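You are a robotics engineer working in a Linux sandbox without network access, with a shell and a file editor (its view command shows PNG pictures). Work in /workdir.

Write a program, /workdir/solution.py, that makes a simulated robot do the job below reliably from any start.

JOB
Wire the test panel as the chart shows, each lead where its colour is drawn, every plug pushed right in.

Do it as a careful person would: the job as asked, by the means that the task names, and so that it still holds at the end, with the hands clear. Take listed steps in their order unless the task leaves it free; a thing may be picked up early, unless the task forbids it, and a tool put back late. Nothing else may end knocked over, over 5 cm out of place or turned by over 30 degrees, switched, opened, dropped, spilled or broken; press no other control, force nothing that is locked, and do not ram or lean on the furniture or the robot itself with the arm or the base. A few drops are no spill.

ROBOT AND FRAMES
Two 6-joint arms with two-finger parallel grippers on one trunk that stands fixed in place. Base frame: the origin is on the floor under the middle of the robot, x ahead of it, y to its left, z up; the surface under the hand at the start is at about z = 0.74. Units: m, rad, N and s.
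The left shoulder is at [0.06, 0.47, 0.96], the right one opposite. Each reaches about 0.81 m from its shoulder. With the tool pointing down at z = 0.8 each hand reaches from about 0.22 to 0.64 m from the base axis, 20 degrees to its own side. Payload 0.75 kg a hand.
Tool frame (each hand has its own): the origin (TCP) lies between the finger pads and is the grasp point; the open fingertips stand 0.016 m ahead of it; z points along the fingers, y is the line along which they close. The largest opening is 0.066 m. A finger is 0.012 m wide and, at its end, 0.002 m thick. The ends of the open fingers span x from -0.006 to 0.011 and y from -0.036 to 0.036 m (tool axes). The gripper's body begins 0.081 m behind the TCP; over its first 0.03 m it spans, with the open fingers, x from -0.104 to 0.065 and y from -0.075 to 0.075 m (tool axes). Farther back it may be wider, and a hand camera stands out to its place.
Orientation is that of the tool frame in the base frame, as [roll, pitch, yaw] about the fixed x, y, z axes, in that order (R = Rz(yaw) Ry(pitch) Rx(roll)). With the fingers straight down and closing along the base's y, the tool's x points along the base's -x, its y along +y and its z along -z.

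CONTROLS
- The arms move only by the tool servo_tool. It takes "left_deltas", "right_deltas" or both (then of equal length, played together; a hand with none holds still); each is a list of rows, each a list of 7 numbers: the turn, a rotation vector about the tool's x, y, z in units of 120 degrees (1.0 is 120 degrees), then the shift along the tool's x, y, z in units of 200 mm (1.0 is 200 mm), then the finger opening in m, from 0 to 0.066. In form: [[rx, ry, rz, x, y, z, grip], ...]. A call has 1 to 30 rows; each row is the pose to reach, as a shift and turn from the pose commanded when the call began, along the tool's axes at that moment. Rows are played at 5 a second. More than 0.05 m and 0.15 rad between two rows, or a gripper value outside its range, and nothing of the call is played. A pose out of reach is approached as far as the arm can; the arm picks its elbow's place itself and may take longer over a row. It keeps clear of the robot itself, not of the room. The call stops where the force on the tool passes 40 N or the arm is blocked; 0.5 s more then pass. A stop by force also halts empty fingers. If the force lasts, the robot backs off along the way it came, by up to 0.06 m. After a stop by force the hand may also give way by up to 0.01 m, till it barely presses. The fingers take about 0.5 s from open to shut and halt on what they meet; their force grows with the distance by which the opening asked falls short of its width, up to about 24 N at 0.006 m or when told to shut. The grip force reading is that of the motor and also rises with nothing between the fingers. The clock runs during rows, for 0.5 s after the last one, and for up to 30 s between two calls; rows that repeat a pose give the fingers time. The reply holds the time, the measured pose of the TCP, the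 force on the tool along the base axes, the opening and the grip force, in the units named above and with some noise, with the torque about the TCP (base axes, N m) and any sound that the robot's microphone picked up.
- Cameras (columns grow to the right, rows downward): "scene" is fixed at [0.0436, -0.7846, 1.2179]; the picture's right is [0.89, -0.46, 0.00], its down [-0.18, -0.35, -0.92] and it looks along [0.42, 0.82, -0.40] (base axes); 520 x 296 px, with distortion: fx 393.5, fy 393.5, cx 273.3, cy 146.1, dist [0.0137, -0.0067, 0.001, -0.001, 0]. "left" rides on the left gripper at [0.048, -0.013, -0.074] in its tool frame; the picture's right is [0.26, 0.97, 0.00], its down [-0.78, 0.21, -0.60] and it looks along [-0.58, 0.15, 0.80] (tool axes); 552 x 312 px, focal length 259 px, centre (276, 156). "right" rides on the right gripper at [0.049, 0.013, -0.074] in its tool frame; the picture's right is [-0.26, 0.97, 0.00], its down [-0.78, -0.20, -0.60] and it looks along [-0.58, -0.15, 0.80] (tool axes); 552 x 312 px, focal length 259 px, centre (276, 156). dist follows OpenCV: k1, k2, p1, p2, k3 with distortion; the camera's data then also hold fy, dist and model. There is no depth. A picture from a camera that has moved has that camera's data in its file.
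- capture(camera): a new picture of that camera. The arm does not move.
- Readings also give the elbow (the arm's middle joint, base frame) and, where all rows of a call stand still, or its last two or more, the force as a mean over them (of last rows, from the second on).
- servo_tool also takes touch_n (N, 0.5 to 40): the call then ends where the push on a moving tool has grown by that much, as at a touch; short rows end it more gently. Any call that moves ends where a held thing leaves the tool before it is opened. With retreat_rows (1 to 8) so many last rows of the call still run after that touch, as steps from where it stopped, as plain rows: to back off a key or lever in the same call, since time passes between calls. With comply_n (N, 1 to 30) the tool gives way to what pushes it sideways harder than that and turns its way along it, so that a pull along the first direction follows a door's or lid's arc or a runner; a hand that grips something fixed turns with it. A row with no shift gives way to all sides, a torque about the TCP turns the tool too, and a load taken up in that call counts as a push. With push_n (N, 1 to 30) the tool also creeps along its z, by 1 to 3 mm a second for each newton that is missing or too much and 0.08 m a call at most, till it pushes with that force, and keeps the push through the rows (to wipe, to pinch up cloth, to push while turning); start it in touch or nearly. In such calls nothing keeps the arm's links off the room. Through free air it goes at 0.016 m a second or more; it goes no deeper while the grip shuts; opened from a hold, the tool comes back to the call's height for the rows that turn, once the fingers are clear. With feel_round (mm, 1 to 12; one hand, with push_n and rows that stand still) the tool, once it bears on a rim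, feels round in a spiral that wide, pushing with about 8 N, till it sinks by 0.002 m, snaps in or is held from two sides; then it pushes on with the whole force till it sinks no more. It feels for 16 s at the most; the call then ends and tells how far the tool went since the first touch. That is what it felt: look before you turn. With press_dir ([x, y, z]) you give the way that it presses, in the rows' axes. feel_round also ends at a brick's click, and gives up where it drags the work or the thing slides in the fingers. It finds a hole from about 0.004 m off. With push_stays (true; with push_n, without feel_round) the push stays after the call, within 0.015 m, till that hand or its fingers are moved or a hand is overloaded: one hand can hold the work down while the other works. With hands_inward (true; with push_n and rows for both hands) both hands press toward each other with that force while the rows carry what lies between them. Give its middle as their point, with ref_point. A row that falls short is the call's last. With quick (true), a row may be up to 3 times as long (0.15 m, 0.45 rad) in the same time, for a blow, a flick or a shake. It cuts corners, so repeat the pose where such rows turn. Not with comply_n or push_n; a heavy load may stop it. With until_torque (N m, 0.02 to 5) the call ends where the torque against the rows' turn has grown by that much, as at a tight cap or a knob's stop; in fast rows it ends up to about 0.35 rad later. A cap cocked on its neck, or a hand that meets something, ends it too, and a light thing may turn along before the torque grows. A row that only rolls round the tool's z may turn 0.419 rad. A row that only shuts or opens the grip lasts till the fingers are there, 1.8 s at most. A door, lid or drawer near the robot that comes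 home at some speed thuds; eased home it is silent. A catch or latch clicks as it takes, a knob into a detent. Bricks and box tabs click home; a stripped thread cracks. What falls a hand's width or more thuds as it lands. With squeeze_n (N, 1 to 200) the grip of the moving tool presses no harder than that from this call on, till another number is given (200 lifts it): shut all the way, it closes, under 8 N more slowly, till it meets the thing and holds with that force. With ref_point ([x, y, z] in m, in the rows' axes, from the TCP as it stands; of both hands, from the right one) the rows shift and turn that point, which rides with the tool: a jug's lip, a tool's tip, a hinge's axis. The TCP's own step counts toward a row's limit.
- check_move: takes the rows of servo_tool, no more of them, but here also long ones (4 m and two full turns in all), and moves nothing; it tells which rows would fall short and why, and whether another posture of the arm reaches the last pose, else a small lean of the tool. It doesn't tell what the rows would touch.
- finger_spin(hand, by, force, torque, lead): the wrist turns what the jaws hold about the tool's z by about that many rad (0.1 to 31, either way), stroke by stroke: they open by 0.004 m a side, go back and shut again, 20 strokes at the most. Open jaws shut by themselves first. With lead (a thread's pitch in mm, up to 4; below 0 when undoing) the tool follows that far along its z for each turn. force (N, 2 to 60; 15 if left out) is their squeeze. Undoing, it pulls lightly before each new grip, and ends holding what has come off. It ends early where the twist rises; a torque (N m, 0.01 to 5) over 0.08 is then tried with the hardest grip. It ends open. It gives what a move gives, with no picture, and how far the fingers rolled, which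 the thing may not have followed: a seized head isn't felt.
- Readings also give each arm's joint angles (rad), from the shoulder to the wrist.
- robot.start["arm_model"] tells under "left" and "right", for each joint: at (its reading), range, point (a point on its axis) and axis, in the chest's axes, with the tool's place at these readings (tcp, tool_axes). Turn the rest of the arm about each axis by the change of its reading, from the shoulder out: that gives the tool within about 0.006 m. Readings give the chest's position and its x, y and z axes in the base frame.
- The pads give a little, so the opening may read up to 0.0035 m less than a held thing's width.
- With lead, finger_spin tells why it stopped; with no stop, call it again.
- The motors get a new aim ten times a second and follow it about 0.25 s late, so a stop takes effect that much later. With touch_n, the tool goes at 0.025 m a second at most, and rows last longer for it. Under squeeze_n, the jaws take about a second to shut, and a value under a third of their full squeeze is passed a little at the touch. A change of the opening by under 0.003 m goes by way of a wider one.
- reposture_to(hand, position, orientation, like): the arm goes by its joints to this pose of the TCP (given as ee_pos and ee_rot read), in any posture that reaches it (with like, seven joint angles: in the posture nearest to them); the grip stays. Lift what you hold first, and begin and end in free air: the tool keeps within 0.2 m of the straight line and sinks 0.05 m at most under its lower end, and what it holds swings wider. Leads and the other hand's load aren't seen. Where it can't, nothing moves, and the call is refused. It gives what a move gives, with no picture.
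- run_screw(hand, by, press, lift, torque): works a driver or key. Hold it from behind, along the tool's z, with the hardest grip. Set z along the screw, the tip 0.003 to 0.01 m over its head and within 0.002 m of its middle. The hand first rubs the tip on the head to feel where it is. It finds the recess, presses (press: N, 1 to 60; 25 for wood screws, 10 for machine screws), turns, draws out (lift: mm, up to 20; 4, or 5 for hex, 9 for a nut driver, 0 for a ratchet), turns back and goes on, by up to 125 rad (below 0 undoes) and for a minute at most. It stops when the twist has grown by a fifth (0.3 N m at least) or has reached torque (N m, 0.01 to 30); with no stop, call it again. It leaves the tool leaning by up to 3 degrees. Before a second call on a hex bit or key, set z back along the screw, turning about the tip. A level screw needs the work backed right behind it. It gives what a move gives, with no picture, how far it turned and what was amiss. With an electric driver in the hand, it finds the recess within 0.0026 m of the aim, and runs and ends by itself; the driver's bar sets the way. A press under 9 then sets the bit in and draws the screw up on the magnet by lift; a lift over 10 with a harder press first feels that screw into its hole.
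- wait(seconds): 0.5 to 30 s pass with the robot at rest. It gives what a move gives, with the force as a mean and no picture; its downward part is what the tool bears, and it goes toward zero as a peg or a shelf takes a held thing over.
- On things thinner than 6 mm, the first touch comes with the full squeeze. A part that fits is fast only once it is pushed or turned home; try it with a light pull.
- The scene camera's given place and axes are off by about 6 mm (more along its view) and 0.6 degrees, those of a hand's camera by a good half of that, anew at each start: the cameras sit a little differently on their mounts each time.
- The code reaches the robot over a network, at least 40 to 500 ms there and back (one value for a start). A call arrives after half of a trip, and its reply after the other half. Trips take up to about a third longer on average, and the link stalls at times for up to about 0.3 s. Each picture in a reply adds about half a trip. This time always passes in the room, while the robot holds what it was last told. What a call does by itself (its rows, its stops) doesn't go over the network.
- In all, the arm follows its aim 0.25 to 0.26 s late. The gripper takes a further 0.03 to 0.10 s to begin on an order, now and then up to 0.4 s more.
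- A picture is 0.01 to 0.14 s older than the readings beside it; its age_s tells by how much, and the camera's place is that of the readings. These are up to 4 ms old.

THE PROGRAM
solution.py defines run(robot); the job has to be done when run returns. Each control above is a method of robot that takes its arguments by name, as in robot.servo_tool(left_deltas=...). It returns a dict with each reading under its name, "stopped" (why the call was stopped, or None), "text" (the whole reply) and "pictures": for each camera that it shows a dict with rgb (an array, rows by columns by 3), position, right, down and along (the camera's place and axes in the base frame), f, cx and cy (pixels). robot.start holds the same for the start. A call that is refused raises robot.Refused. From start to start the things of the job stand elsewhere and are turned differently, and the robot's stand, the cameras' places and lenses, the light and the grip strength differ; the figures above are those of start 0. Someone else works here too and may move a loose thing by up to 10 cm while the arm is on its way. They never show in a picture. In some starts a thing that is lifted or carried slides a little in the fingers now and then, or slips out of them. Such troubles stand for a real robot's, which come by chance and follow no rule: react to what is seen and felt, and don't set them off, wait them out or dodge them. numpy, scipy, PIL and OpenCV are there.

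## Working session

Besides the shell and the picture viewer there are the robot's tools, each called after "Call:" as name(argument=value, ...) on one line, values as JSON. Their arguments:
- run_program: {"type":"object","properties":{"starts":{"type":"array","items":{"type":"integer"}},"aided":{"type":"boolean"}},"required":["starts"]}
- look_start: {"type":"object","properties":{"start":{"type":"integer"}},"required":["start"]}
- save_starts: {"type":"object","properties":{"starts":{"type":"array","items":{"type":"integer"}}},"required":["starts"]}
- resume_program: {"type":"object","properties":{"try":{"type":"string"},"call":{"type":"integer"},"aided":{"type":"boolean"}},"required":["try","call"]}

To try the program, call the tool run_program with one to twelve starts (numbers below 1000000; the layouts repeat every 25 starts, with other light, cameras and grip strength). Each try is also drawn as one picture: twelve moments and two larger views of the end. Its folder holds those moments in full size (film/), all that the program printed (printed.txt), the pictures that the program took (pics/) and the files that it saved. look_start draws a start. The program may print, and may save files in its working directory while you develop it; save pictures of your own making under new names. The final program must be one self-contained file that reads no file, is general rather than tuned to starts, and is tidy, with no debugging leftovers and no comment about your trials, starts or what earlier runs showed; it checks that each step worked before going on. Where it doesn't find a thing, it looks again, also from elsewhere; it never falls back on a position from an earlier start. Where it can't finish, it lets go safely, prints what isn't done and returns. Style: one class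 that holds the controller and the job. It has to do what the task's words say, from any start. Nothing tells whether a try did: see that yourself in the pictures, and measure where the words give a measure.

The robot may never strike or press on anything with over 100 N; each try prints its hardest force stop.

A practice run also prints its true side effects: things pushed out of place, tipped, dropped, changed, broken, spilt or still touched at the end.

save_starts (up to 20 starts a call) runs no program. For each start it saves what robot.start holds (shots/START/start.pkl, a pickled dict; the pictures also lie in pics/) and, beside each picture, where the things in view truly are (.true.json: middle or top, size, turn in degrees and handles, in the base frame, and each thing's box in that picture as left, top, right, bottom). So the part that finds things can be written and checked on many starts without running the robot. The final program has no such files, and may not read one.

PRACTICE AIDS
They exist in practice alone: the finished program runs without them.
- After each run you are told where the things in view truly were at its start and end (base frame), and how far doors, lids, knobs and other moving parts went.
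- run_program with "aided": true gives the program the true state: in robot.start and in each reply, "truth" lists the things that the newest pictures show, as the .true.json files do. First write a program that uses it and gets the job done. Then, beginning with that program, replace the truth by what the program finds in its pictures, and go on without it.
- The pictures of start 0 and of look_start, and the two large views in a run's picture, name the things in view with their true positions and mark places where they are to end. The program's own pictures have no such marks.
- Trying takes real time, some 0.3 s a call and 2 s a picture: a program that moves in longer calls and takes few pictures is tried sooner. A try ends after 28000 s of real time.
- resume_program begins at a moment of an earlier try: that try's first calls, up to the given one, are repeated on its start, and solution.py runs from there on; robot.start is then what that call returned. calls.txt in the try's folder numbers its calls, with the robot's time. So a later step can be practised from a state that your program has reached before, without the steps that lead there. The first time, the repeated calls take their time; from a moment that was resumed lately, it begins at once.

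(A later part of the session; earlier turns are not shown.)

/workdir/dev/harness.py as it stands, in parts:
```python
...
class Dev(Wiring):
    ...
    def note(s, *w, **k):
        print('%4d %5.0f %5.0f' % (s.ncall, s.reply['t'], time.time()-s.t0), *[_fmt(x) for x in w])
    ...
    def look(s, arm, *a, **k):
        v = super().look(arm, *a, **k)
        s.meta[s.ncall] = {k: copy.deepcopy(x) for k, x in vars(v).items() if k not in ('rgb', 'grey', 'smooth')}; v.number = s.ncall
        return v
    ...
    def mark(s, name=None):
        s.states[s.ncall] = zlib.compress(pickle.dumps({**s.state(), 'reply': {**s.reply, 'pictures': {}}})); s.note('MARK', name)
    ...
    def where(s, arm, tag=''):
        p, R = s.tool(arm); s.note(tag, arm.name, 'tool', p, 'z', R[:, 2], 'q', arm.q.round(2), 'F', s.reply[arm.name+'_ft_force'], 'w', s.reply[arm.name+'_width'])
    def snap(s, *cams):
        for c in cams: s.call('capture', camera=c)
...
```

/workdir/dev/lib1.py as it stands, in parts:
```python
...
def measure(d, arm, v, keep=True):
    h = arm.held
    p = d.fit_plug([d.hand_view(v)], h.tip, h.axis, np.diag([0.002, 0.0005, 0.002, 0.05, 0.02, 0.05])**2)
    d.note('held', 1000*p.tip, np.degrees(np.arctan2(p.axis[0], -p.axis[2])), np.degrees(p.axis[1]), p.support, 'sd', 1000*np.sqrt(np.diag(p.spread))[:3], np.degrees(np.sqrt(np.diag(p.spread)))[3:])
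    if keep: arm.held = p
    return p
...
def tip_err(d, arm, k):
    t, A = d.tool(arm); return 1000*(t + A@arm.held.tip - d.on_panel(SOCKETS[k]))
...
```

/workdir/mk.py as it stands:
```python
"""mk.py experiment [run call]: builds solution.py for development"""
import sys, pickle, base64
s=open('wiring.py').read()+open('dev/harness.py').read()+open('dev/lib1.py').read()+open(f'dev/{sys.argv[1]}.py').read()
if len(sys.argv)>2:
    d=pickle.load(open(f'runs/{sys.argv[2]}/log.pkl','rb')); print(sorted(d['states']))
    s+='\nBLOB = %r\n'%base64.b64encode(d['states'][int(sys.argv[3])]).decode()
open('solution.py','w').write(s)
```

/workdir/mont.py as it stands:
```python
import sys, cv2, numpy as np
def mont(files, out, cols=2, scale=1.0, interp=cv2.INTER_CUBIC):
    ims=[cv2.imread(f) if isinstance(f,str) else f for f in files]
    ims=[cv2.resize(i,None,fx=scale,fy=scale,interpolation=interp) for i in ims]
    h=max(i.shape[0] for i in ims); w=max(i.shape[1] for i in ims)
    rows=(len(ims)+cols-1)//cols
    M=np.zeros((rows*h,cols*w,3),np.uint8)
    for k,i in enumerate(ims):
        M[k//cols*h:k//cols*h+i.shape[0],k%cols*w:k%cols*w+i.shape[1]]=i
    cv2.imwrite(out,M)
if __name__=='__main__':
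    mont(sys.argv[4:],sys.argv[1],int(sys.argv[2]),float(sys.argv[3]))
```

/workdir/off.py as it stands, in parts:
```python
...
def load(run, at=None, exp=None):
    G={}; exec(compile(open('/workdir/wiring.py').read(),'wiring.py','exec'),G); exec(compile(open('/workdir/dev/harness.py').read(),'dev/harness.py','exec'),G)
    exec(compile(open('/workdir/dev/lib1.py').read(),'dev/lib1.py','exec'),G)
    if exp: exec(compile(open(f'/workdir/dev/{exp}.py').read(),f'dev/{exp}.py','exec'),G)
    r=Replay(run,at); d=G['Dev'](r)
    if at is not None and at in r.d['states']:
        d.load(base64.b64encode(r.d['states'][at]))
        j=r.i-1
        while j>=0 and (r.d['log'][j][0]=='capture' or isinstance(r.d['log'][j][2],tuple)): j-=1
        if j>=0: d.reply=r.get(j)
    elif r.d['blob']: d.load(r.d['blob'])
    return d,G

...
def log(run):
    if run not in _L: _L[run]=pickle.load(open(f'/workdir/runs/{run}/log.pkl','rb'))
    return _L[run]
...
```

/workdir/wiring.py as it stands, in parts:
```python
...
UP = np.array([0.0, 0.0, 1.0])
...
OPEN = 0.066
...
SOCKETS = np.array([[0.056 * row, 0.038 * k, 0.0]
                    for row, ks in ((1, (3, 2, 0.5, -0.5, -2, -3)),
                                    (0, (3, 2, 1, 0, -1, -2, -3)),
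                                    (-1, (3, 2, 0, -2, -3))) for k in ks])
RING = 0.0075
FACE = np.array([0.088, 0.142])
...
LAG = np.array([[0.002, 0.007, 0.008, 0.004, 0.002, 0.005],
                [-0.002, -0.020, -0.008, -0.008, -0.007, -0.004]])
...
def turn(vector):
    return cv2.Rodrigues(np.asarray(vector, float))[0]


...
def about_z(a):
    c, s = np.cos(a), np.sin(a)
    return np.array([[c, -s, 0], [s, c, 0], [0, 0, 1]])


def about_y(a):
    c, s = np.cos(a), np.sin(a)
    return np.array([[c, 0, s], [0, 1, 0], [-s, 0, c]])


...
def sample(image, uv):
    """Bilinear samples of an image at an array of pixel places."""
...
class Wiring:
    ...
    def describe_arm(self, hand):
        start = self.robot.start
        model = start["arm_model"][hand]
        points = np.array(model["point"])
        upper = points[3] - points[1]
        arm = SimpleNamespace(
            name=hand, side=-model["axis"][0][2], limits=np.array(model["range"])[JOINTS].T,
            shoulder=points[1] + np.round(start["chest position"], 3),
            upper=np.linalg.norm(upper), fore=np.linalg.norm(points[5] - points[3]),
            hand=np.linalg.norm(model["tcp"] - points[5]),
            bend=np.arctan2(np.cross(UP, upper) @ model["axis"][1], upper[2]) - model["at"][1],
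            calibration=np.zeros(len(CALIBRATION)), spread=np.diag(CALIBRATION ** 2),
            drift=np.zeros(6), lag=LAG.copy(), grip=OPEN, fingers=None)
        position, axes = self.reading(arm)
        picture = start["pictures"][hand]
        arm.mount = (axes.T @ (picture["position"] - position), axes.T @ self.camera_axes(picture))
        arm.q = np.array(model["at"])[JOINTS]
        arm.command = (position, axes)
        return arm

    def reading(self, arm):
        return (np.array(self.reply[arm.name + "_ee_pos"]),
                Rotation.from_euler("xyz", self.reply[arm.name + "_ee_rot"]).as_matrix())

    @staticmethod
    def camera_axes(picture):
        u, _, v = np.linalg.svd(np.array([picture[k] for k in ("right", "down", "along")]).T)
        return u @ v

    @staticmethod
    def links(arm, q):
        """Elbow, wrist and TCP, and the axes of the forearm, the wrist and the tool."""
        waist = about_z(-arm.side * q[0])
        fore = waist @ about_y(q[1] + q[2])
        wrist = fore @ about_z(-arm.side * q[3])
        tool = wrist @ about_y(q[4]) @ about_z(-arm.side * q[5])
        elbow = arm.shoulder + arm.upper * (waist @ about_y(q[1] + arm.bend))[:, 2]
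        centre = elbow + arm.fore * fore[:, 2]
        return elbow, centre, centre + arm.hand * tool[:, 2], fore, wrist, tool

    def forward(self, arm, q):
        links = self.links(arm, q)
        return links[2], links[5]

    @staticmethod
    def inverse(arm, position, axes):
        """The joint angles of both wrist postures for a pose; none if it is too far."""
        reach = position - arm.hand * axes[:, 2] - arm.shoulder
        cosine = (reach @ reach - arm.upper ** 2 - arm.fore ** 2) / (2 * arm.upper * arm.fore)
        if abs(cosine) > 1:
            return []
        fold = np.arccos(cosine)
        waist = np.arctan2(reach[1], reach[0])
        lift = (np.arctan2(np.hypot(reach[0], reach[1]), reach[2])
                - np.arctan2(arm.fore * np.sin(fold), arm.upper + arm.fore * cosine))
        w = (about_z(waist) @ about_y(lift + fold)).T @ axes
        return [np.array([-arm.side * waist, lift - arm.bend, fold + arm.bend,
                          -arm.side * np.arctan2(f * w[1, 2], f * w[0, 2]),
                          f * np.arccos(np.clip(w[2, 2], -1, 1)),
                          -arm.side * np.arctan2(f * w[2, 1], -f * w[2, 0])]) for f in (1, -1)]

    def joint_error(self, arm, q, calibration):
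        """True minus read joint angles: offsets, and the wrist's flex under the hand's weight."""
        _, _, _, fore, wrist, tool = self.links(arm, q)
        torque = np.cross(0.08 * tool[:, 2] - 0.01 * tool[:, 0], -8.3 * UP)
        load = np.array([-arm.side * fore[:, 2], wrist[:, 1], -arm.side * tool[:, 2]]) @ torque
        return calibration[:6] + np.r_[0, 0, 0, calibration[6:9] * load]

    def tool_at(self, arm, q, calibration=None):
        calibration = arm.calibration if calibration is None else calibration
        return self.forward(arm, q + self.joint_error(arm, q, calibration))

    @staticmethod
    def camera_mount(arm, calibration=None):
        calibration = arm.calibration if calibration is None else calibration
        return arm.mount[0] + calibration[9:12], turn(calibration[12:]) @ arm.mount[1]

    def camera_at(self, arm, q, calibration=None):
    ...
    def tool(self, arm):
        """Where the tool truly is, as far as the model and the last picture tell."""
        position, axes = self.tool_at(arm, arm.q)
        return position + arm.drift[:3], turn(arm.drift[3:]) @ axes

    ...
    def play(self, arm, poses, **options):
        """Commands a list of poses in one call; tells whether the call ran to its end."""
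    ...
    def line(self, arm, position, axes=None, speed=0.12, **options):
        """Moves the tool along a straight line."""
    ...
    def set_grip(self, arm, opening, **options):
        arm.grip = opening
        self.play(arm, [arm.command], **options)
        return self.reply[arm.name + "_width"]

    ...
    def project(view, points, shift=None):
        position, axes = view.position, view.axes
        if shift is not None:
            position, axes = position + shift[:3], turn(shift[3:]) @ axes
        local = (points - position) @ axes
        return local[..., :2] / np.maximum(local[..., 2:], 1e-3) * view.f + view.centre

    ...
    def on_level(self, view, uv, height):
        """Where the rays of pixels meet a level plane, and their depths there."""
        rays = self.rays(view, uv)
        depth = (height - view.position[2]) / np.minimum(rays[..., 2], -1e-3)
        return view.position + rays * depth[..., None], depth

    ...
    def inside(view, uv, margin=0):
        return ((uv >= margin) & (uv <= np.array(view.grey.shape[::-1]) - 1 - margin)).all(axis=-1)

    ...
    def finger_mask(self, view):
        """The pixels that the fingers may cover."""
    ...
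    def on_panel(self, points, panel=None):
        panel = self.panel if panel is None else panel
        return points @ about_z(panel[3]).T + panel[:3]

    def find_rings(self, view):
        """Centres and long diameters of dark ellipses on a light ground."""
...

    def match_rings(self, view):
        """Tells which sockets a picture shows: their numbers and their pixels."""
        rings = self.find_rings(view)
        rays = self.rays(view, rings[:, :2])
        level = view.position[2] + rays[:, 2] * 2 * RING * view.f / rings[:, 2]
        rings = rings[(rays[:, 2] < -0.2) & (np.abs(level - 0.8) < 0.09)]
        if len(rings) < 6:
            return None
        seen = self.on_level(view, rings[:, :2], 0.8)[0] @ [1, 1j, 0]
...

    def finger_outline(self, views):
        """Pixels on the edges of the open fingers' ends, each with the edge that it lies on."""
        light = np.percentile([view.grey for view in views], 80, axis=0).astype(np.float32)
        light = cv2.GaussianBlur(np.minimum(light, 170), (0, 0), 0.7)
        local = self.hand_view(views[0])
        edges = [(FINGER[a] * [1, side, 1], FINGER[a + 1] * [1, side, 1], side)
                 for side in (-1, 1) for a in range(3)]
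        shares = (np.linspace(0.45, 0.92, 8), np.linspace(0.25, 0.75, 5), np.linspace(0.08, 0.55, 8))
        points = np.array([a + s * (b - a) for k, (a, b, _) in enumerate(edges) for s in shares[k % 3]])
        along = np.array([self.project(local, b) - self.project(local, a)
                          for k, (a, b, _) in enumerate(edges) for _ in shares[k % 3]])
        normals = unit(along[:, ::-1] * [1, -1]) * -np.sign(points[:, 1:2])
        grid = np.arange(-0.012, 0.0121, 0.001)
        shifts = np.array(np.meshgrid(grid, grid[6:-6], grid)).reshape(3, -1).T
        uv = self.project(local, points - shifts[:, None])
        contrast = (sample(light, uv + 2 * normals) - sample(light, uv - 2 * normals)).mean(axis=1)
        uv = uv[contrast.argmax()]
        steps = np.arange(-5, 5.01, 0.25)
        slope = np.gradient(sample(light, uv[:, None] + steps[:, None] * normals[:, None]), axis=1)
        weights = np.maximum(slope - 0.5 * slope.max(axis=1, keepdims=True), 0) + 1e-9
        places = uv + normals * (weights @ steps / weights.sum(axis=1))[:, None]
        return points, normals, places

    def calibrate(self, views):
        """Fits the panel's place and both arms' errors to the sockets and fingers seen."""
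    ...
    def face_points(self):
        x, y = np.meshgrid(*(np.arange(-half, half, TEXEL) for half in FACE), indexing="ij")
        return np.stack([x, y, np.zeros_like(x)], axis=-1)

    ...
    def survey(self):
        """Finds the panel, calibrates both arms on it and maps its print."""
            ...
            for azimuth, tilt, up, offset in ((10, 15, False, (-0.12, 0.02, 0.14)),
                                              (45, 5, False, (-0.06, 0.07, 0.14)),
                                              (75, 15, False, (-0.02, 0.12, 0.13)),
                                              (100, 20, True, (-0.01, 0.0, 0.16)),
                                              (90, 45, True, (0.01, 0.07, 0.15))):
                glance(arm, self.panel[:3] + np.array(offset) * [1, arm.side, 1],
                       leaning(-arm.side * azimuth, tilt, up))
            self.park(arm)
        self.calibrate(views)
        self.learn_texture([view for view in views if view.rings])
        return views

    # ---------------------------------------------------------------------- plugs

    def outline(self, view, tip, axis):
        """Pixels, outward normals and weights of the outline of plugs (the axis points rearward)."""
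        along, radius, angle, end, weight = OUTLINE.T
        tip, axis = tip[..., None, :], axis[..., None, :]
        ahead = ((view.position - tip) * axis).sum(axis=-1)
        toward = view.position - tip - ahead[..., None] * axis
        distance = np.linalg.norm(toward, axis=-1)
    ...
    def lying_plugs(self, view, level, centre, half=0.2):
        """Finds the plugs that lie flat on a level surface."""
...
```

Call:
resume_program(try="runs/012_start0", call=25)

```text
start 0: the program ran to its end; ended at 76 s after 26 calls; force stops 0; side effects: yellow lead b is still touched; yellow lead b does not stay where it was left; picture: runs/014_start0/film.png
truly, at the start (base frame, m): red test lead middle [0.37, -0.336, 0.754]; red test plug middle [0.35, -0.24, 0.757], turned -97.0 degrees; red test plug middle [0.39, -0.24, 0.757], turned -86.0 degrees; orange test lead middle [0.45, 0.276, 0.754]; orange test plug middle [0.43, 0.18, 0.757], turned -96.0 degrees; orange test plug middle [0.47, 0.18, 0.757], turned -84.0 degrees; yellow test lead middle [0.292, -0.066, 0.754]; yellow test plug middle [0.272, 0.03, 0.757], turned -72.0 degrees; yellow test plug middle [0.312, 0.03, 0.757], turned -106.0 degrees; black test lead middle [0.53, -0.336, 0.754]; black test plug middle [0.51, -0.24, 0.757], turned -106.0 degrees; black test plug middle [0.55, -0.24, 0.757], turned -57.0 degrees; pink test lead middle [0.29, 0.276, 0.754]; pink test plug middle [0.27, 0.18, 0.757], turned -116.0 degrees; pink test plug middle [0.31, 0.18, 0.757], turned -57.0 degrees; blue test lead middle [0.53, 0.276, 0.754]
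truly, at the end (base frame, m): red test lead middle [0.37, -0.336, 0.754]; red test plug middle [0.35, -0.24, 0.757], turned -97.0 degrees; red test plug middle [0.39, -0.24, 0.757], turned -86.0 degrees; orange test lead middle [0.45, 0.276, 0.754]; yellow test lead middle [0.445, -0.168, 0.816]; yellow test plug middle [0.337, -0.095, 0.773], turned -155.0 degrees; yellow test plug middle [0.493, -0.143, 0.824], turned -160.0 degrees; black test lead middle [0.53, -0.336, 0.754]; black test plug middle [0.51, -0.24, 0.757], turned -106.0 degrees; black test plug middle [0.55, -0.24, 0.757], turned -57.0 degrees; pink test plug middle [0.31, 0.18, 0.757], turned -57.0 degrees; blue test lead middle [0.53, 0.276, 0.754]; green test lead middle [0.29, -0.336, 0.754]; green test plug middle [0.27, -0.24, 0.757], turned -106.0 degrees; green test plug middle [0.31, -0.24, 0.757], turned -58.0 degrees; white test lead middle [0.45, -0.336, 0.754]
  27    47     3 fix right 7 7 [-0.0256 -1.38 -0.3317] [0.0805 -0.0092 -0.1316] 0.1065
  27    47     4 [0.2741 0.0276 0.7567] [0.0158 -0.9999 0.0012] [0.6487] 136.6 [210.4 182.8 54.9]
  27    47     4 [0.3143 0.0281 0.7567] [-0.0061 -1 0.001] [0.6465] 132.6 [207.1 180.3 53.6]
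  30    51     7 plug [0.3137 0.0291 0.7558] [0.0186 -0.9998 0.0006] [0.4496] err [1.6 0.5 2.3]
  32    53     9 plug [0.3139 0.0308 0.7571] [0.017 -0.9999 0.001] [0.6747] err [-0.3252 0.6443 -0.2565]
  33    54    11 touch True [0.7 3.5 2.4] [-6.9, -8.0, 9.8]
  34    56    14 width 0.0108 held [0.0177 -0 0.0303] [-0.6837 0 -0.7298]
  36    57    18 held [17.5 -0.7 29.8] -43.4 0.2037 [0.5513] sd [0.2675 0.0876 0.4828] [1.8 0.4 1.7]
  36    57    18 MARK picked
  36    57    18  right tool [0.3157 0.0254 0.7945] z [-0.0156 0.7242 -0.6894] q [0.9 0.7 1.7 1.5 0.5 1.2] F [3.1, 5.9, -5.4] w 0.0108
  38    59    24 fix right 17 17 [0.8 -1.9 -0.2] [0.1438 0.1405 -0.0593] 0.08505
  38    59    24 held [17.8 -0.8 29.4] -43.94 0.4144 [0.5182] sd [0.271 0.0923 0.4867] [1.8 0.5 1.7]
  40    63    30 fix left 45 45 [0.2784 0.14 -0.1061] [-0.0356 0.0979 -0.0683] 0.08648
  41    68    38  right tool [0.4884 -0.1403 0.9302] z [0.6363 0.2304 -0.7362] q [0.7 0.3 1.8 -0.7 0.5 0.9] F [-4.8, -4.6, 0.4] w 0.0108
  43    70    43 fix right 6 6 [-0.5609 0.4746 0.1308] [0.056 0.0136 0.0003] 0.05747
  43    70    43 held [17.4 -0.2 29.3] -43.04 -0.2281 [0.4523] sd [0.3034 0.1062 0.6056] [1.8 0.5 1.7]
  43    70    43 tip [-2.4 2.6 35.7]
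  44    70    44 fix left 45 45 [0.1529 0.2665 0.0037] [-0.0189 0.0627 -0.0509] 0.1151
  44    70    44 stereo [18 -0.1 28.2] -43.84 -0.2805 [0.4624 0.3299] True True
  46    72    47 fix right 12 12 [-0.4739 1.085 -0.0689] [0.0223 0.03 -0.089] 0.1369
  46    72    47 held [17.5 -0.6 29.1] -43.55 0.2606 [0.5083] sd [0.265 0.1013 0.5228] [1.7 0.5 1.7]
  46    72    47 tip [0.3 0.7 10.3]
  47    72    48 fix left 44 44 [0.094 0.173 -0.0226] [0.0007 0.0539 -0.0475] 0.1267
  47    72    48 stereo [18 -0.6 28.1] -43.89 0.5577 [0.5111 0.249] True True
  49    74    51 fix right 15 15 [-0.209 0.8162 0.2529] [0.0334 0.0391 -0.0293] 0.1596
  49    74    51 held [17.3 -0.5 29.8] -43.63 0.05271 [0.4356] sd [0.2938 0.1162 0.6028] [1.8 0.5 1.7]
  49    74    51 tip [-0.2 1.5 4.6]
  50    74    52 fix left 43 43 [0.0258 0.165 -0.0143] [-0.0034 0.0252 -0.0391] 0.1224
  50    74    52 stereo [17.6 -0.5 28.6] -42.64 0.4211 [0.4612 0.2205] True True
  51    74    54 MARK hover
```

```bash
cd /workdir && python off.py 014_start0 3 1.0 36 38 46 49 50 51
```

```text
(no output)
```

View /workdir/v/a.png

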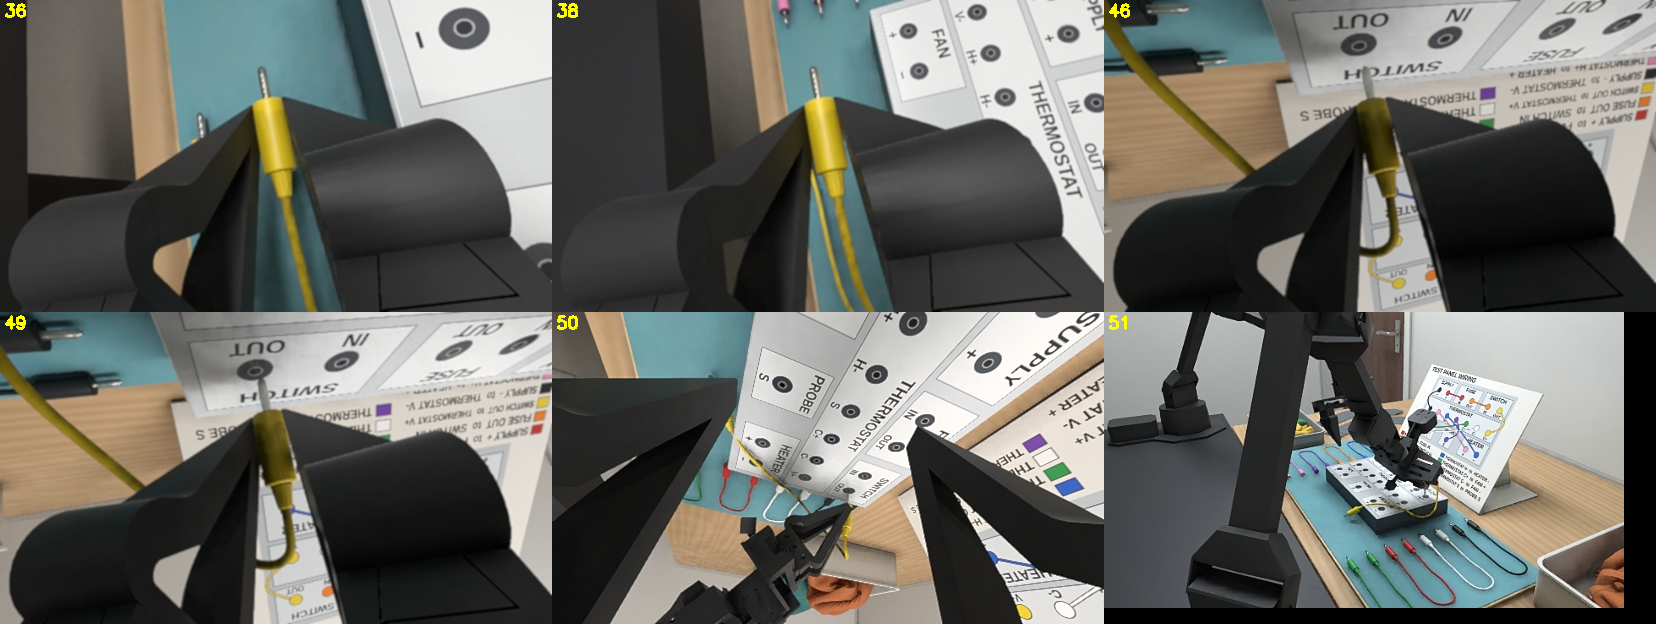

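```bash
cd /workdir && cat > dev/e8.py <<'E'
def experiment(d):
    L, Rt = d.arms['left'], d.arms['right']
    p0, R0 = Rt.command
    for dz in (3, 6, 9, 12, 15, 18, 21, 24, 27, 30):
        d.play(Rt, [(p0-dz*1e-3*UP, R0)]*3); v = d.look(Rt)
        d.note(dz, 'tip', tip_err(d, Rt, 5), 'F', d.reply['right_ft_force'], 'read', 1000*(d.reading(Rt)[0]-p0), d.reply['right_width']); measure(d, Rt, v, False)
    d.look(L); d.mark('pushed')
    d.play(Rt, [(p0-0.02*UP, R0)]*2)
    d.set_grip(Rt, 0.025); d.look(Rt)
    t, A = d.tool(Rt); d.line(Rt, t-0.04*A[:, 2]); d.look(Rt); d.look(L); d.snap('scene')
    t, A = d.tool(Rt); d.line(Rt, t+[-0.02, -0.05, 0.12]); d.look(Rt); d.look(L); d.snap('scene'); d.mark('released')
E
python mk.py e8 014_start0 51
```

```text
[36, 51]
```

Call:
resume_program(try="runs/014_start0", call=51)

```text
start 0: the program ran to its end; ended at 105 s after 32 calls; force stops 0; side effects: none; picture: runs/015_start0/film.png
truly, at the start (base frame, m): red test lead middle [0.37, -0.336, 0.754]; red test plug middle [0.35, -0.24, 0.757], turned -97.0 degrees; red test plug middle [0.39, -0.24, 0.757], turned -86.0 degrees; orange test lead middle [0.45, 0.276, 0.754]; orange test plug middle [0.43, 0.18, 0.757], turned -96.0 degrees; orange test plug middle [0.47, 0.18, 0.757], turned -84.0 degrees; yellow test lead middle [0.292, -0.066, 0.754]; yellow test plug middle [0.272, 0.03, 0.757], turned -72.0 degrees; yellow test plug middle [0.312, 0.03, 0.757], turned -106.0 degrees; black test lead middle [0.53, -0.336, 0.754]; black test plug middle [0.51, -0.24, 0.757], turned -106.0 degrees; black test plug middle [0.55, -0.24, 0.757], turned -57.0 degrees; pink test lead middle [0.29, 0.276, 0.754]; pink test plug middle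 [0.27, 0.18, 0.757], turned -116.0 degrees; pink test plug middle [0.31, 0.18, 0.757], turned -57.0 degrees; blue test lead middle [0.53, 0.276, 0.754]
truly, at the end (base frame, m): red test lead middle [0.37, -0.336, 0.754]; red test plug middle [0.35, -0.24, 0.757], turned -97.0 degrees; red test plug middle [0.39, -0.24, 0.757], turned -86.0 degrees; orange test lead middle [0.45, 0.276, 0.754]; yellow test lead middle [0.445, -0.169, 0.808]; yellow test plug middle [0.337, -0.095, 0.772], turned -162.0 degrees; yellow test plug middle [0.495, -0.144, 0.805], turned -157.0 degrees; black test lead middle [0.53, -0.336, 0.754]; black test plug middle [0.51, -0.24, 0.757], turned -106.0 degrees; black test plug middle [0.55, -0.24, 0.757], turned -57.0 degrees; pink test lead middle [0.29, 0.276, 0.754]; pink test plug middle [0.27, 0.18, 0.757], turned -116.0 degrees; pink test plug middle [0.31, 0.18, 0.757], turned -57.0 degrees; blue test lead middle [0.53, 0.276, 0.754]; green test lead middle [0.29, -0.336, 0.754]; green test plug middle [0.27, -0.24, 0.757], turned -106.0 degrees
7 0.1074 0.5029] [1.8 0.5 1.7]
  59    82    13 fix right 11 12 [0.198 0.2702 0.1223] [-0.0088 0.0593 -0.0051] 0.2765
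  59    82    13 12 tip [1.6 -0 -5.1] F [0.2, -1.5, 5.1] read [2.6 2.4 -3] 0.0108
  59    82    13 held [18 -0.4 28.4] -44.14 0.05321 [0.4375] sd [0.2835 0.1212 0.498] [1.8 0.5 1.7]
  61    84    16 fix right 10 11 [-0.2625 0.2336 0.1196] [-0.012 0.0997 0.017] 0.3475
  61    84    16 15 tip [1.5 -0.1 -8.3] F [-0.5, 0.5, 5.0] read [2.9 2.6 -6.1] 0.0108
  61    84    16 held [17.4 -0.4 29.2] -43.49 0.01101 [0.4727] sd [0.2559 0.116 0.4899] [1.8 0.5 1.7]
  63    86    19 fix right 9 10 [-0.0883 0.2354 -0.0233] [-0.0153 0.0151 0.0045] 0.4057
  63    86    19 18 tip [1.7 0.1 -10.6] F [-1.8, -1.7, 7.3] read [3.2 2.8 -8.5] 0.0108
  63    86    19 held [17.6 -0.4 28.9] -44.04 -0.07542 [0.4983] sd [0.2609 0.1137 0.508] [1.7 0.5 1.7]
  65    88    22 fix right 10 10 [-0.0001 0.0633 -0.0809] [-0.0078 -0.0059 0.0546] 0.1294
  65    88    22 21 tip [1.9 0.3 -12.2] F [-7.3, -6.0, 11.8] read [3.2 2.9 -10.1] 0.0108
  65    88    22 held [17.7 -0.4 28.6] -44.23 0.1267 [0.4417] sd [0.2805 0.115 0.5179] [1.8 0.5 1.7]
  66    90    23 REPLY heard: snap
  67    90    24 fix right 9 9 [-0.0689 0.2019 -0.0586] [-0.0214 -0.0487 -0.0363] 0.136
  67    90    24 24 tip [1.9 0.3 -14.9] F [-4.4, -3.8, 10.0] read [3.5 3.1 -12.7] 0.0107
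  67    90    24 held [17.6 -0.5 28.7] -44 0.4246 [0.3486] sd [0.3592 0.1297 0.5435] [1.8 0.5 1.7]
  69    92    27 fix right 9 9 [-0.307 0.0721 -0.0296] [0.0205 -0.0377 -0.0474] 0.1351
  69    92    27 27 tip [2.4 0.6 -15] F [-10.5, -8.0, 16.7] read [4.4 3.4 -12.5] 0.0107
  69    92    27 held [17.5 -0.5 28.9] -43.92 0.4413 [0.3474] sd [0.3326 0.1273 0.5217] [1.8 0.5 1.7]
  71    94    30 fix right 9 9 [-0.5324 -0.1284 -0.0007] [0.0202 -0.0482 -0.0416] 0.1299
  71    94    30 30 tip [2.7 0.7 -15] F [-11.8, -9.3, 19.9] read [4.8 3.6 -12.5] 0.0107
  71    94    30 held [17.7 -0.5 28.7] -44.03 0.4802 [0.2992] sd [0.3507 0.1366 0.5737] [1.9 0.6 1.8]
  72    94    31 fix left 44 44 [-0.7287 -0.1644 0.035] [-0.0033 0.0174 -0.0673] 0.1351
  72    94    31 MARK pushed
  75    98    36 fix right 8 8 [-0.2959 -0.2068 0.0928] [-0.066 -0.0369 -0.0807] 0.1863
  77   100    38 fix right 15 15 [0.0068 -0.0689 0.1957] [-0.0338 0.0084 -0.0261] 0.1774
  78   100    39 fix left 46 46 [-0.353 -0.1407 -0.2305] [-0.0023 0.0211 -0.0326] 0.1259
  82   103    42 fix left 45 45 [-0.2843 0.013 -0.2475] [-0.019 0.0349 -0.0505] 0.1116
  83   103    43 MARK released
```

```bash
cd /workdir && head -12 runs/015_start0/printed.txt | cut -c1-200; python -c "
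from off import *
L=log('015_start0')
for n,a,r in L['log']:
    if 'snap' in r['text']: print(r['text']); print({k:v for k,v in r.items() if k not in ('text','pictures')})
"; python off.py 015_start0 3 1.0 55 59 67 75 77 78 79 82 83
```

```text
  53    76     3 fix right 14 14 [0.0632 0.6132 0.1038] [0.0217 0.0371 -0.0118] 0.2079
  53    76     3 3 tip [-0.7613 0.8975 0.5255] F [0.2, 1.0, 2.1] read [0.3 3.3 2.2] 0.0109
  53    76     3 held [17.8 -0.6 28.6] -43.44 -0.01864 [0.5106] sd [0.2553 0.1045 0.4534] [1.7 0.5 1.7]
  55    78     6 fix right 14 14 [-0.2458 0.1319 -0.2601] [0.0254 0.0455 -0.0161] 0.2031
  55    78     6 6 tip [-0.5371 1.026 -0.737] F [-0.3, 0.1, 4.2] read [0.6 3.4 1] 0.0108
  55    78     6 held [17.8 -0.5 28.6] -43.99 -0.1237 [0.4682] sd [0.264 0.1109 0.4744] [1.8 0.5 1.7]
  57    80     9 fix right 13 14 [-0.153 0.4114 0.1241] [0.0235 0.0408 -0.0221] 0.2558
  57    80     9 9 tip [0.6 0.1 -2] F [-2.6, -2.5, 6.5] read [2 2.6 -0.1] 0.0108
  57    80     9 held [17.7 -0.5 28.6] -43.99 0.1077 [0.4693] sd [0.27 0.1074 0.5029] [1.8 0.5 1.7]
  59    82    13 fix right 11 12 [0.198 0.2702 0.1223] [-0.0088 0.0593 -0.0051] 0.2765
  59    82    13 12 tip [1.6 -0 -5.1] F [0.2, -1.5, 5.1] read [2.6 2.4 -3] 0.0108
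  59    82    13 held [18 -0.4 28.4] -44.14 0.05321 [0.4375] sd [0.2835 0.1212 0.498] [1.8 0.5 1.7]
t: 89.9
left_ee_pos: [0.3977, 0.0343, 0.8894]
left_ee_rot: [3.047, 0.327, 1.59]
left_ft_force: [-0.9, 1.9, 1.0]
left_mean force: [-1.15, 1.69, 0.66]
left_torque: [0.0, -0.01, 0.03]
left_width: 0.0659
left_gripper_force: 0.1
left_joint angles: [0.864, 0.555, 0.0, 1.375, 0.166, 0.904, -0.754]
left_elbow: [0.1962, 0.309, 1.1835]
right_ee_pos: [0.5016, -0.1553, 0.8118]
right_ee_rot: [-3.114, 0.763, -2.819]
right_ft_force: [-4.4, -3.8, 10.0]
right_mean force: [-4.74, -4.13, 10.03]
right_torque: [-0.03, 0.02, -0.05]
right_width: 0.0107
right_gripper_force: 23.9
right_joint angles: [0.73, 0.576, 0.0, 1.831, -1.499, 0.305, 1.799]
right_elbow: [0.2164, -0.3309, 1.179]
right joints allow a turn about the tool's z of: [1.222, -4.887]
chest position: [-0.0003, -0.0001, 0.9601]
chest axes: [[1.0, 0.0, 0.0002], [0.0, 1.0, 0.0], [-0.0002, 0.0, 1.0]]
heard: snap
{'stopped': None, 't': 89.9, 'left_ee_pos': [0.3977, 0.0343, 0.8894], 'left_ee_rot': [3.047, 0.327, 1.59], 'left_ft_force': [-0.9, 1.9, 1.0], 'left_mean force': [-1.15, 1.69, 0.66], 'left_torque': [0.0, -0.01, 0.03], 'left_width': 0.0659, 'left_gripper_force': 0.1, 'left_joint angles': [0.864, 0.555, 0.0, 1.375, 0.166, 0.904, -0.754], 'left_elbow': [0.1962, 0.309, 1.1835], 'right_ee_pos': [0.5016, -0.1553, 0.8118], 'right_ee_rot': [-3.114, 0.763, -2.819], 'right_ft_force': [-4.4, -3.8, 10.0], 'right_mean force': [-4.74, -4.13, 10.03], 'right_torque': [-0.03, 0.02, -0.05], 'right_width': 0.0107, 'right_gripper_force': 23.9, 'right_joint angles': [0.73, 0.576, 0.0, 1.831, -1.499, 0.305, 1.799], 'right_elbow': [0.2164, -0.3309, 1.179], "right joints allow a turn about the tool's z of": [1.222, -4.887], 'chest position': [-0.0003, -0.0001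, 0.9601], 'chest axes': [[1.0, 0.0, 0.0002], [0.0, 1.0, 0.0], [-0.0002, 0.0, 1.0]], 'heard': 'snap'}
```

View /workdir/v/a.png

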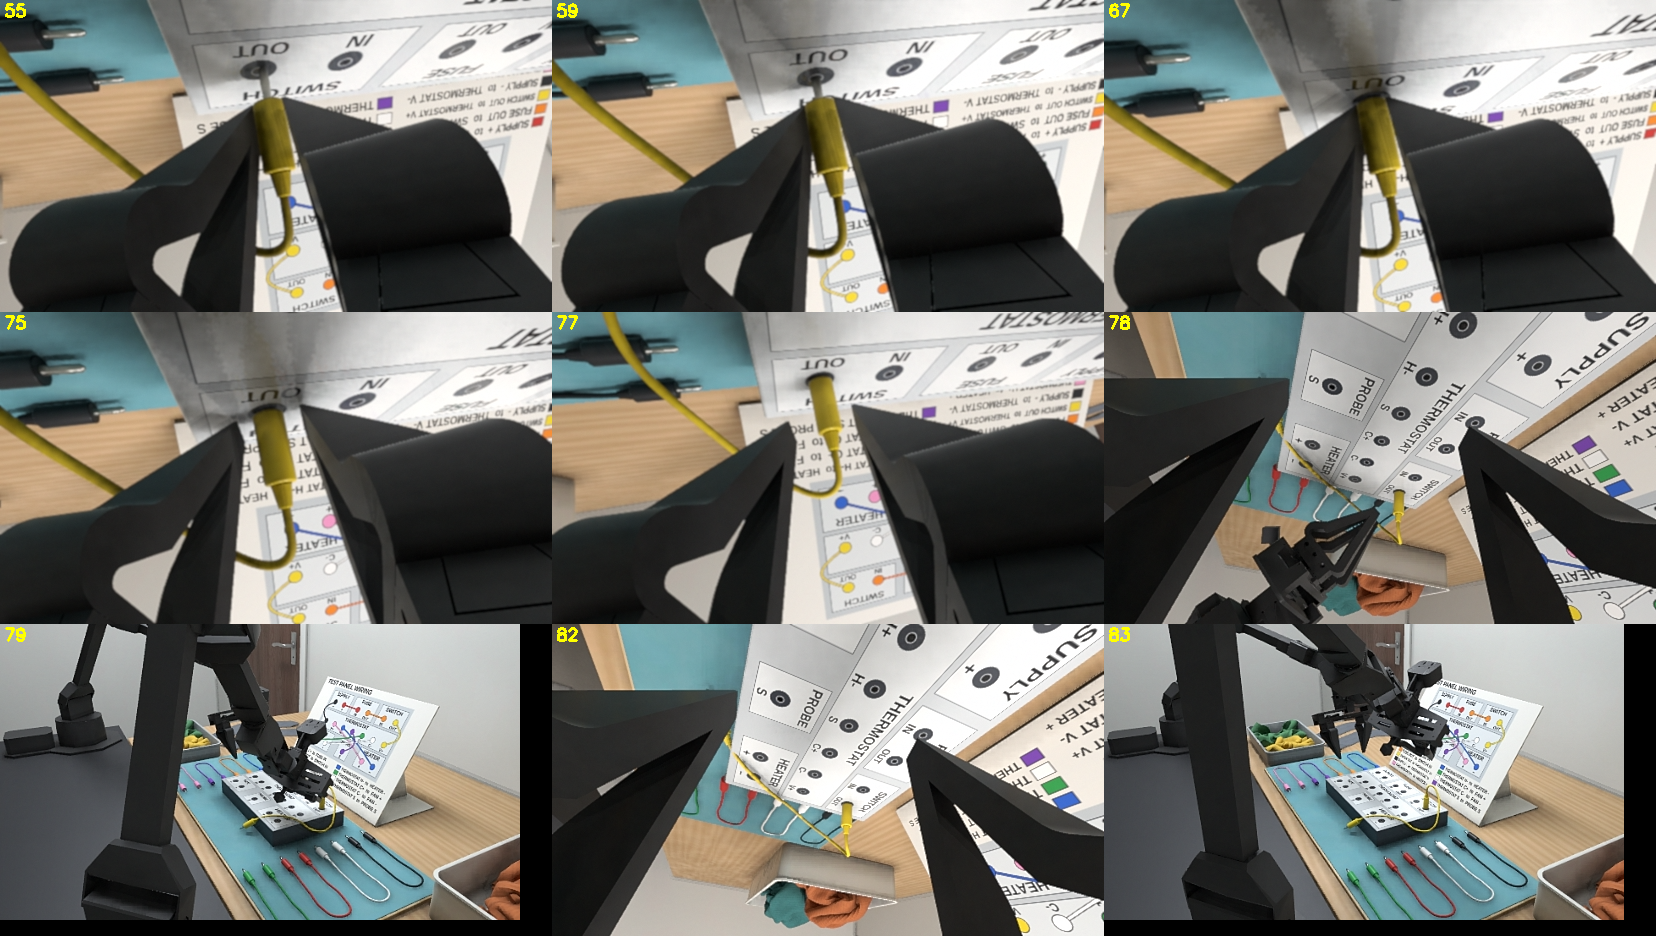

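```bash
cd /workdir && python - <<'E'
s=open('wiring.py').read()
a=s.index("    def match_rings(self, view):")
b=s.index("    def finger_outline(self, views):")
new='''    @staticmethod
    def match_layout(flat, pixels, slack, tolerance):
        """Matches spots to the sockets: their numbers, their pixels and the mapping, or None.

        flat holds the spots as complex numbers, roughly to the panel's scale and turn.
        """
        layout = SOCKETS @ [1, 1j, 0]
        pairs = np.array([(a, b) for a in range(len(layout)) for b in range(len(layout))
                          if 0 < abs(layout[a] - layout[b]) < 0.08])
        guesses = {}
        for i, j in zip(*np.triu_indices(len(flat), 1)):
            factor = (flat[j] - flat[i]) / (layout[pairs[:, 1]] - layout[pairs[:, 0]])
            likely = (np.abs(np.log(np.abs(factor))) < slack) & (np.abs(np.angle(factor)) < 0.9)
            for k, a in zip(factor[likely], pairs[likely, 0]):
                gaps = np.abs((flat[i] + k * (layout - layout[a]))[:, None] - flat)
                hits = np.where(gaps.min(axis=1) < 0.011 * abs(k))[0]
                if len(hits) >= 6:
                    guesses[tuple(hits), tuple(gaps.argmin(axis=1)[hits])] = len(hits)
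        fits = []
        for numbers, which in sorted(guesses, key=guesses.get)[-40:]:
            mapping = cv2.findHomography(SOCKETS[list(numbers), :2], pixels[list(which)])[0]
            if mapping is not None:
                uv = cv2.perspectiveTransform(SOCKETS[None, :, :2], mapping)[0]
                gaps = np.linalg.norm(uv[:, None] - pixels, axis=2)
                hits = np.where(gaps.min(axis=1) < tolerance)[0]
                if len(set(gaps.argmin(axis=1)[hits])) == len(hits):
                    fits.append((hits, pixels[gaps.argmin(axis=1)[hits]], uv))
        fits.sort(key=lambda fit: -len(fit[0]))
        if not fits or len(fits[0][0]) < 7:
            return None
        numbers, places, uv = fits[0]
        if any(len(other[0]) == len(numbers) and np.abs(other[2] - uv)[numbers].max() > 10
               for other in fits[1:]):
            return None
        return fits[0]

    def match_rings(self, view):
        """Tells which sockets a picture shows: their numbers and their pixels."""
        rings = self.find_rings(view)
        rays = self.rays(view, rings[:, :2])
        level = view.position[2] + rays[:, 2] * 2 * RING * view.f / rings[:, 2]
        pixels = rings[(rays[:, 2] < -0.2) & (np.abs(level - 0.8) < 0.09), :2]
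        match = self.match_layout(self.on_level(view, pixels, 0.8)[0] @ [1, 1j, 0], pixels, 0.3, 1.5)
        return match and match[:2]

'''
s=s[:a]+new+s[b:]
a=s.index("    # ---------------------------------------------------------------------- plugs")
new='''    # ---------------------------------------------------------------------- chart

    def learn_white(self, views):
        """Takes each camera's colour cast from the panel's white face."""
        points = self.on_panel(self.face_points()[::8, ::8])
        for arm in self.arms.values():
            pixels = []
            for view in views:
                if view.arm is arm:
                    uv = self.project(view, points)
                    pixels.append(sample(view.rgb, uv)[self.inside(view, uv)])
            pixels = np.vstack(pixels)
            pixels = pixels[(pixels.min(axis=1) > 130) & (pixels.max(axis=1) < 245)]
            arm.white = np.median(pixels / pixels.mean(axis=1, keepdims=True), axis=0).astype(np.float32)

    def chart_dots(self, view):
        """The colours drawn on the chart's sockets, for those that a picture shows."""
        tint = view.smooth / view.arm.white
        strong = (np.ptp(tint, axis=2) > 0.2 * tint.max(axis=2) + 10).astype(np.uint8)
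        strong = cv2.morphologyEx(strong, cv2.MORPH_OPEN, cv2.getStructuringElement(cv2.MORPH_ELLIPSE, (7, 7)))
        _, _, stats, pixels = cv2.connectedComponentsWithStats(strong)
        pixels = pixels[(stats[:, 2:4].max(axis=1) < 26) & (stats[:, 4] > 0.6 * stats[:, 2] * stats[:, 3])]
        board = about_z(self.panel[3]) @ about_y(-1.1)
        rays = self.rays(view, pixels) @ board
        behind = (self.on_panel(np.array([FACE[0] + 0.05, 0, 0])) - view.position) @ board[:, 2]
        ahead = rays[:, 2] < -0.3
        flat = (rays[ahead] * behind / rays[ahead, 2:]) @ [1, 1j, 0]
        match = self.match_layout(flat, pixels[ahead], 0.7, 2.0)
        if not match or len(match[0]) < 9:
            return {}
        covered = cv2.dilate(self.finger_mask(view).astype(np.float32), np.ones((9, 9)))
        around = np.array([(u, v) for u in (-1.5, 0, 1.5) for v in (-1.5, 0, 1.5)])
        paper = np.percentile(sample(view.grey, match[1][:, None] + 8 * around), 85)
        return {number: np.median(sample(view.rgb, uv + around), axis=0) / view.arm.white * 230 / paper
                for number, uv in enumerate(match[2])
                if self.inside(view, uv, 6) and sample(covered, uv) == 0}

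'''
s=s[:a]+new+s[a:]
s=s.replace("        self.calibrate(views)\n","        self.calibrate(views)\n        self.learn_white(views)\n")
s=s.replace("drift=np.zeros(6), lag=LAG.copy(), grip=OPEN, fingers=None)","drift=np.zeros(6), lag=LAG.copy(), grip=OPEN, white=np.ones(3, np.float32), held=None)")
open('wiring.py','w').write(s)
E
cat > dev/t3.py <<'E'
import sys,time; sys.path.insert(0,'/workdir')
from off import *
V=pickle.load(open('v/views11.pkl','rb'))
for run,(panel,vs) in V.items():
    d,G=load(run); d.note=lambda *a:None
    t=time.time(); d.survey(); print(run,round(time.time()-t,1),[a.white for a in d.arms.values()])
    C={}
    for k in (3,4,8,9):
        vs[k].arm.white=d.arms[vs[k].arm.name].white
        t=time.time(); c=d.chart_dots(vs[k]); print(k,round(time.time()-t,2),list(c))
        for n,x in c.items(): C.setdefault(n,[]).append(x)
    for n in (0,1,3,5,7,8,9,10,11): print(n,np.array(C[n]).round().astype(int).tolist())
    for k in (0,1,5,6):
        v=vs[k]; print([ (p.colour/d.arms[v.arm.name].white).round().astype(int).tolist() for p in d.lying_plugs(v,panel[2]-.042,v.position)])
E
python dev/t3.py
```

```text
011_start0 6.0 [array([1.0055, 1.0015, 0.9932], dtype=float32), array([1.0015, 1.0017, 0.9966], dtype=float32)]
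3 0.09 [0, 1, 2, 3, 4, 6, 7, 8, 9, 10, 11, 13, 14, 15, 16]
4 0.12 [1, 2, 3, 4, 5, 8, 9, 10, 11, 12, 15, 16, 17]
8 0.07 [3, 4, 5, 10, 11, 12, 16, 17]
9 0.08 [0, 1, 2, 3, 4, 5, 7, 8, 9, 10, 11, 12, 14, 15, 16, 17]
0 [[55, 53, 56], [60, 60, 61]]
1 [[211, 66, 60], [210, 68, 64], [199, 76, 74]]
3 [[250, 137, 49], [243, 141, 55], [250, 142, 54], [240, 143, 68]]
5 [[239, 212, 62], [242, 213, 60], [241, 213, 72]]
7 [[248, 155, 198], [244, 162, 201]]
8 [[60, 104, 205], [61, 107, 205], [68, 107, 200]]
9 [[126, 77, 180], [129, 80, 180], [129, 84, 179]]
10 [[60, 159, 82], [64, 160, 86], [65, 163, 88], [69, 161, 89]]
11 [[253, 250, 246], [245, 245, 241], [254, 251, 248], [247, 247, 247]]
[[224, 198, 52], [213, 131, 167], [110, 69, 154], [98, 62, 141]]
[[247, 138, 57], [244, 135, 55]]
[[156, 50, 48], [166, 51, 47]]
[[219, 215, 212], [200, 198, 194], [175, 58, 56], [184, 62, 59], [42, 43, 43]]
011_start7 6.8 [array([1.0375, 1.0066, 0.9559], dtype=float32), array([1.0304, 1.008 , 0.9618], dtype=float32)]
3 0.08 [0, 1, 2, 3, 4, 6, 7, 8, 9, 10, 13, 14, 15]
4 0.11 [1, 2, 3, 4, 5, 7, 8, 9, 10, 11, 12, 15, 16, 17]
8 0.09 [2, 3, 4, 5, 9, 10, 11, 12, 15, 16, 17]
9 0.13 [0, 1, 2, 3, 4, 5, 6, 7, 8, 9, 10, 11, 12, 14, 15, 16, 17]
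0 [[56, 54, 55], [58, 56, 57]]
1 [[211, 65, 60], [209, 66, 61], [211, 70, 64]]
3 [[241, 138, 48], [238, 140, 54], [238, 142, 53], [240, 142, 54]]
5 [[234, 208, 62], [237, 210, 52], [235, 209, 53]]
7 [[240, 155, 195], [238, 155, 194], [239, 157, 198]]
8 [[61, 105, 204], [61, 106, 204], [63, 108, 205]]
9 [[129, 78, 178], [128, 78, 177], [132, 80, 182], [131, 79, 180]]
10 [[62, 159, 82], [64, 158, 82], [65, 163, 85], [64, 160, 84]]
11 [[243, 242, 242], [238, 243, 245], [242, 241, 242]]
[[197, 122, 154], [96, 59, 134]]
[[226, 206, 65], [196, 108, 41], [194, 105, 39]]
[[184, 56, 51], [171, 55, 50], [57, 146, 74]]
[[216, 212, 207], [196, 194, 189], [175, 54, 49], [175, 53, 48], [39, 39, 39]]
011_start21 4.8 [array([1.0307, 1.0189, 0.9506], dtype=float32), array([1.0065, 1.0195, 0.9736], dtype=float32)]
3 0.09 [0, 1, 2, 3, 6, 7, 8, 9, 10, 13, 14, 15]
4 0.11 [1, 2, 3, 4, 5, 8, 9, 10, 11, 12, 15, 16, 17]
8 0.07 [3, 4, 5, 10, 11, 12, 16, 17]
9 0.09 [0, 1, 2, 3, 4, 5, 6, 7, 8, 9, 10, 11, 12, 14, 15, 16, 17]
0 [[57, 55, 55], [54, 52, 51]]
1 [[209, 66, 61], [209, 67, 61], [196, 71, 66]]
3 [[239, 137, 49], [233, 140, 53], [246, 142, 51], [246, 144, 60]]
5 [[233, 210, 57], [238, 210, 50], [242, 214, 54]]
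7 [[238, 154, 194], [246, 162, 200]]
8 [[62, 105, 202], [62, 106, 203], [67, 109, 204]]
9 [[129, 78, 177], [129, 79, 177], [131, 83, 179]]
10 [[62, 159, 81], [64, 159, 84], [64, 163, 84], [69, 165, 87]]
11 [[236, 238, 245], [248, 247, 247], [253, 251, 252]]
[[222, 137, 175], [123, 75, 166], [110, 68, 153]]
[[223, 121, 45], [214, 115, 42]]
[[175, 52, 47], [162, 52, 47], [51, 134, 67]]
[[198, 194, 190], [188, 186, 180], [169, 50, 46], [36, 36, 36]]
```

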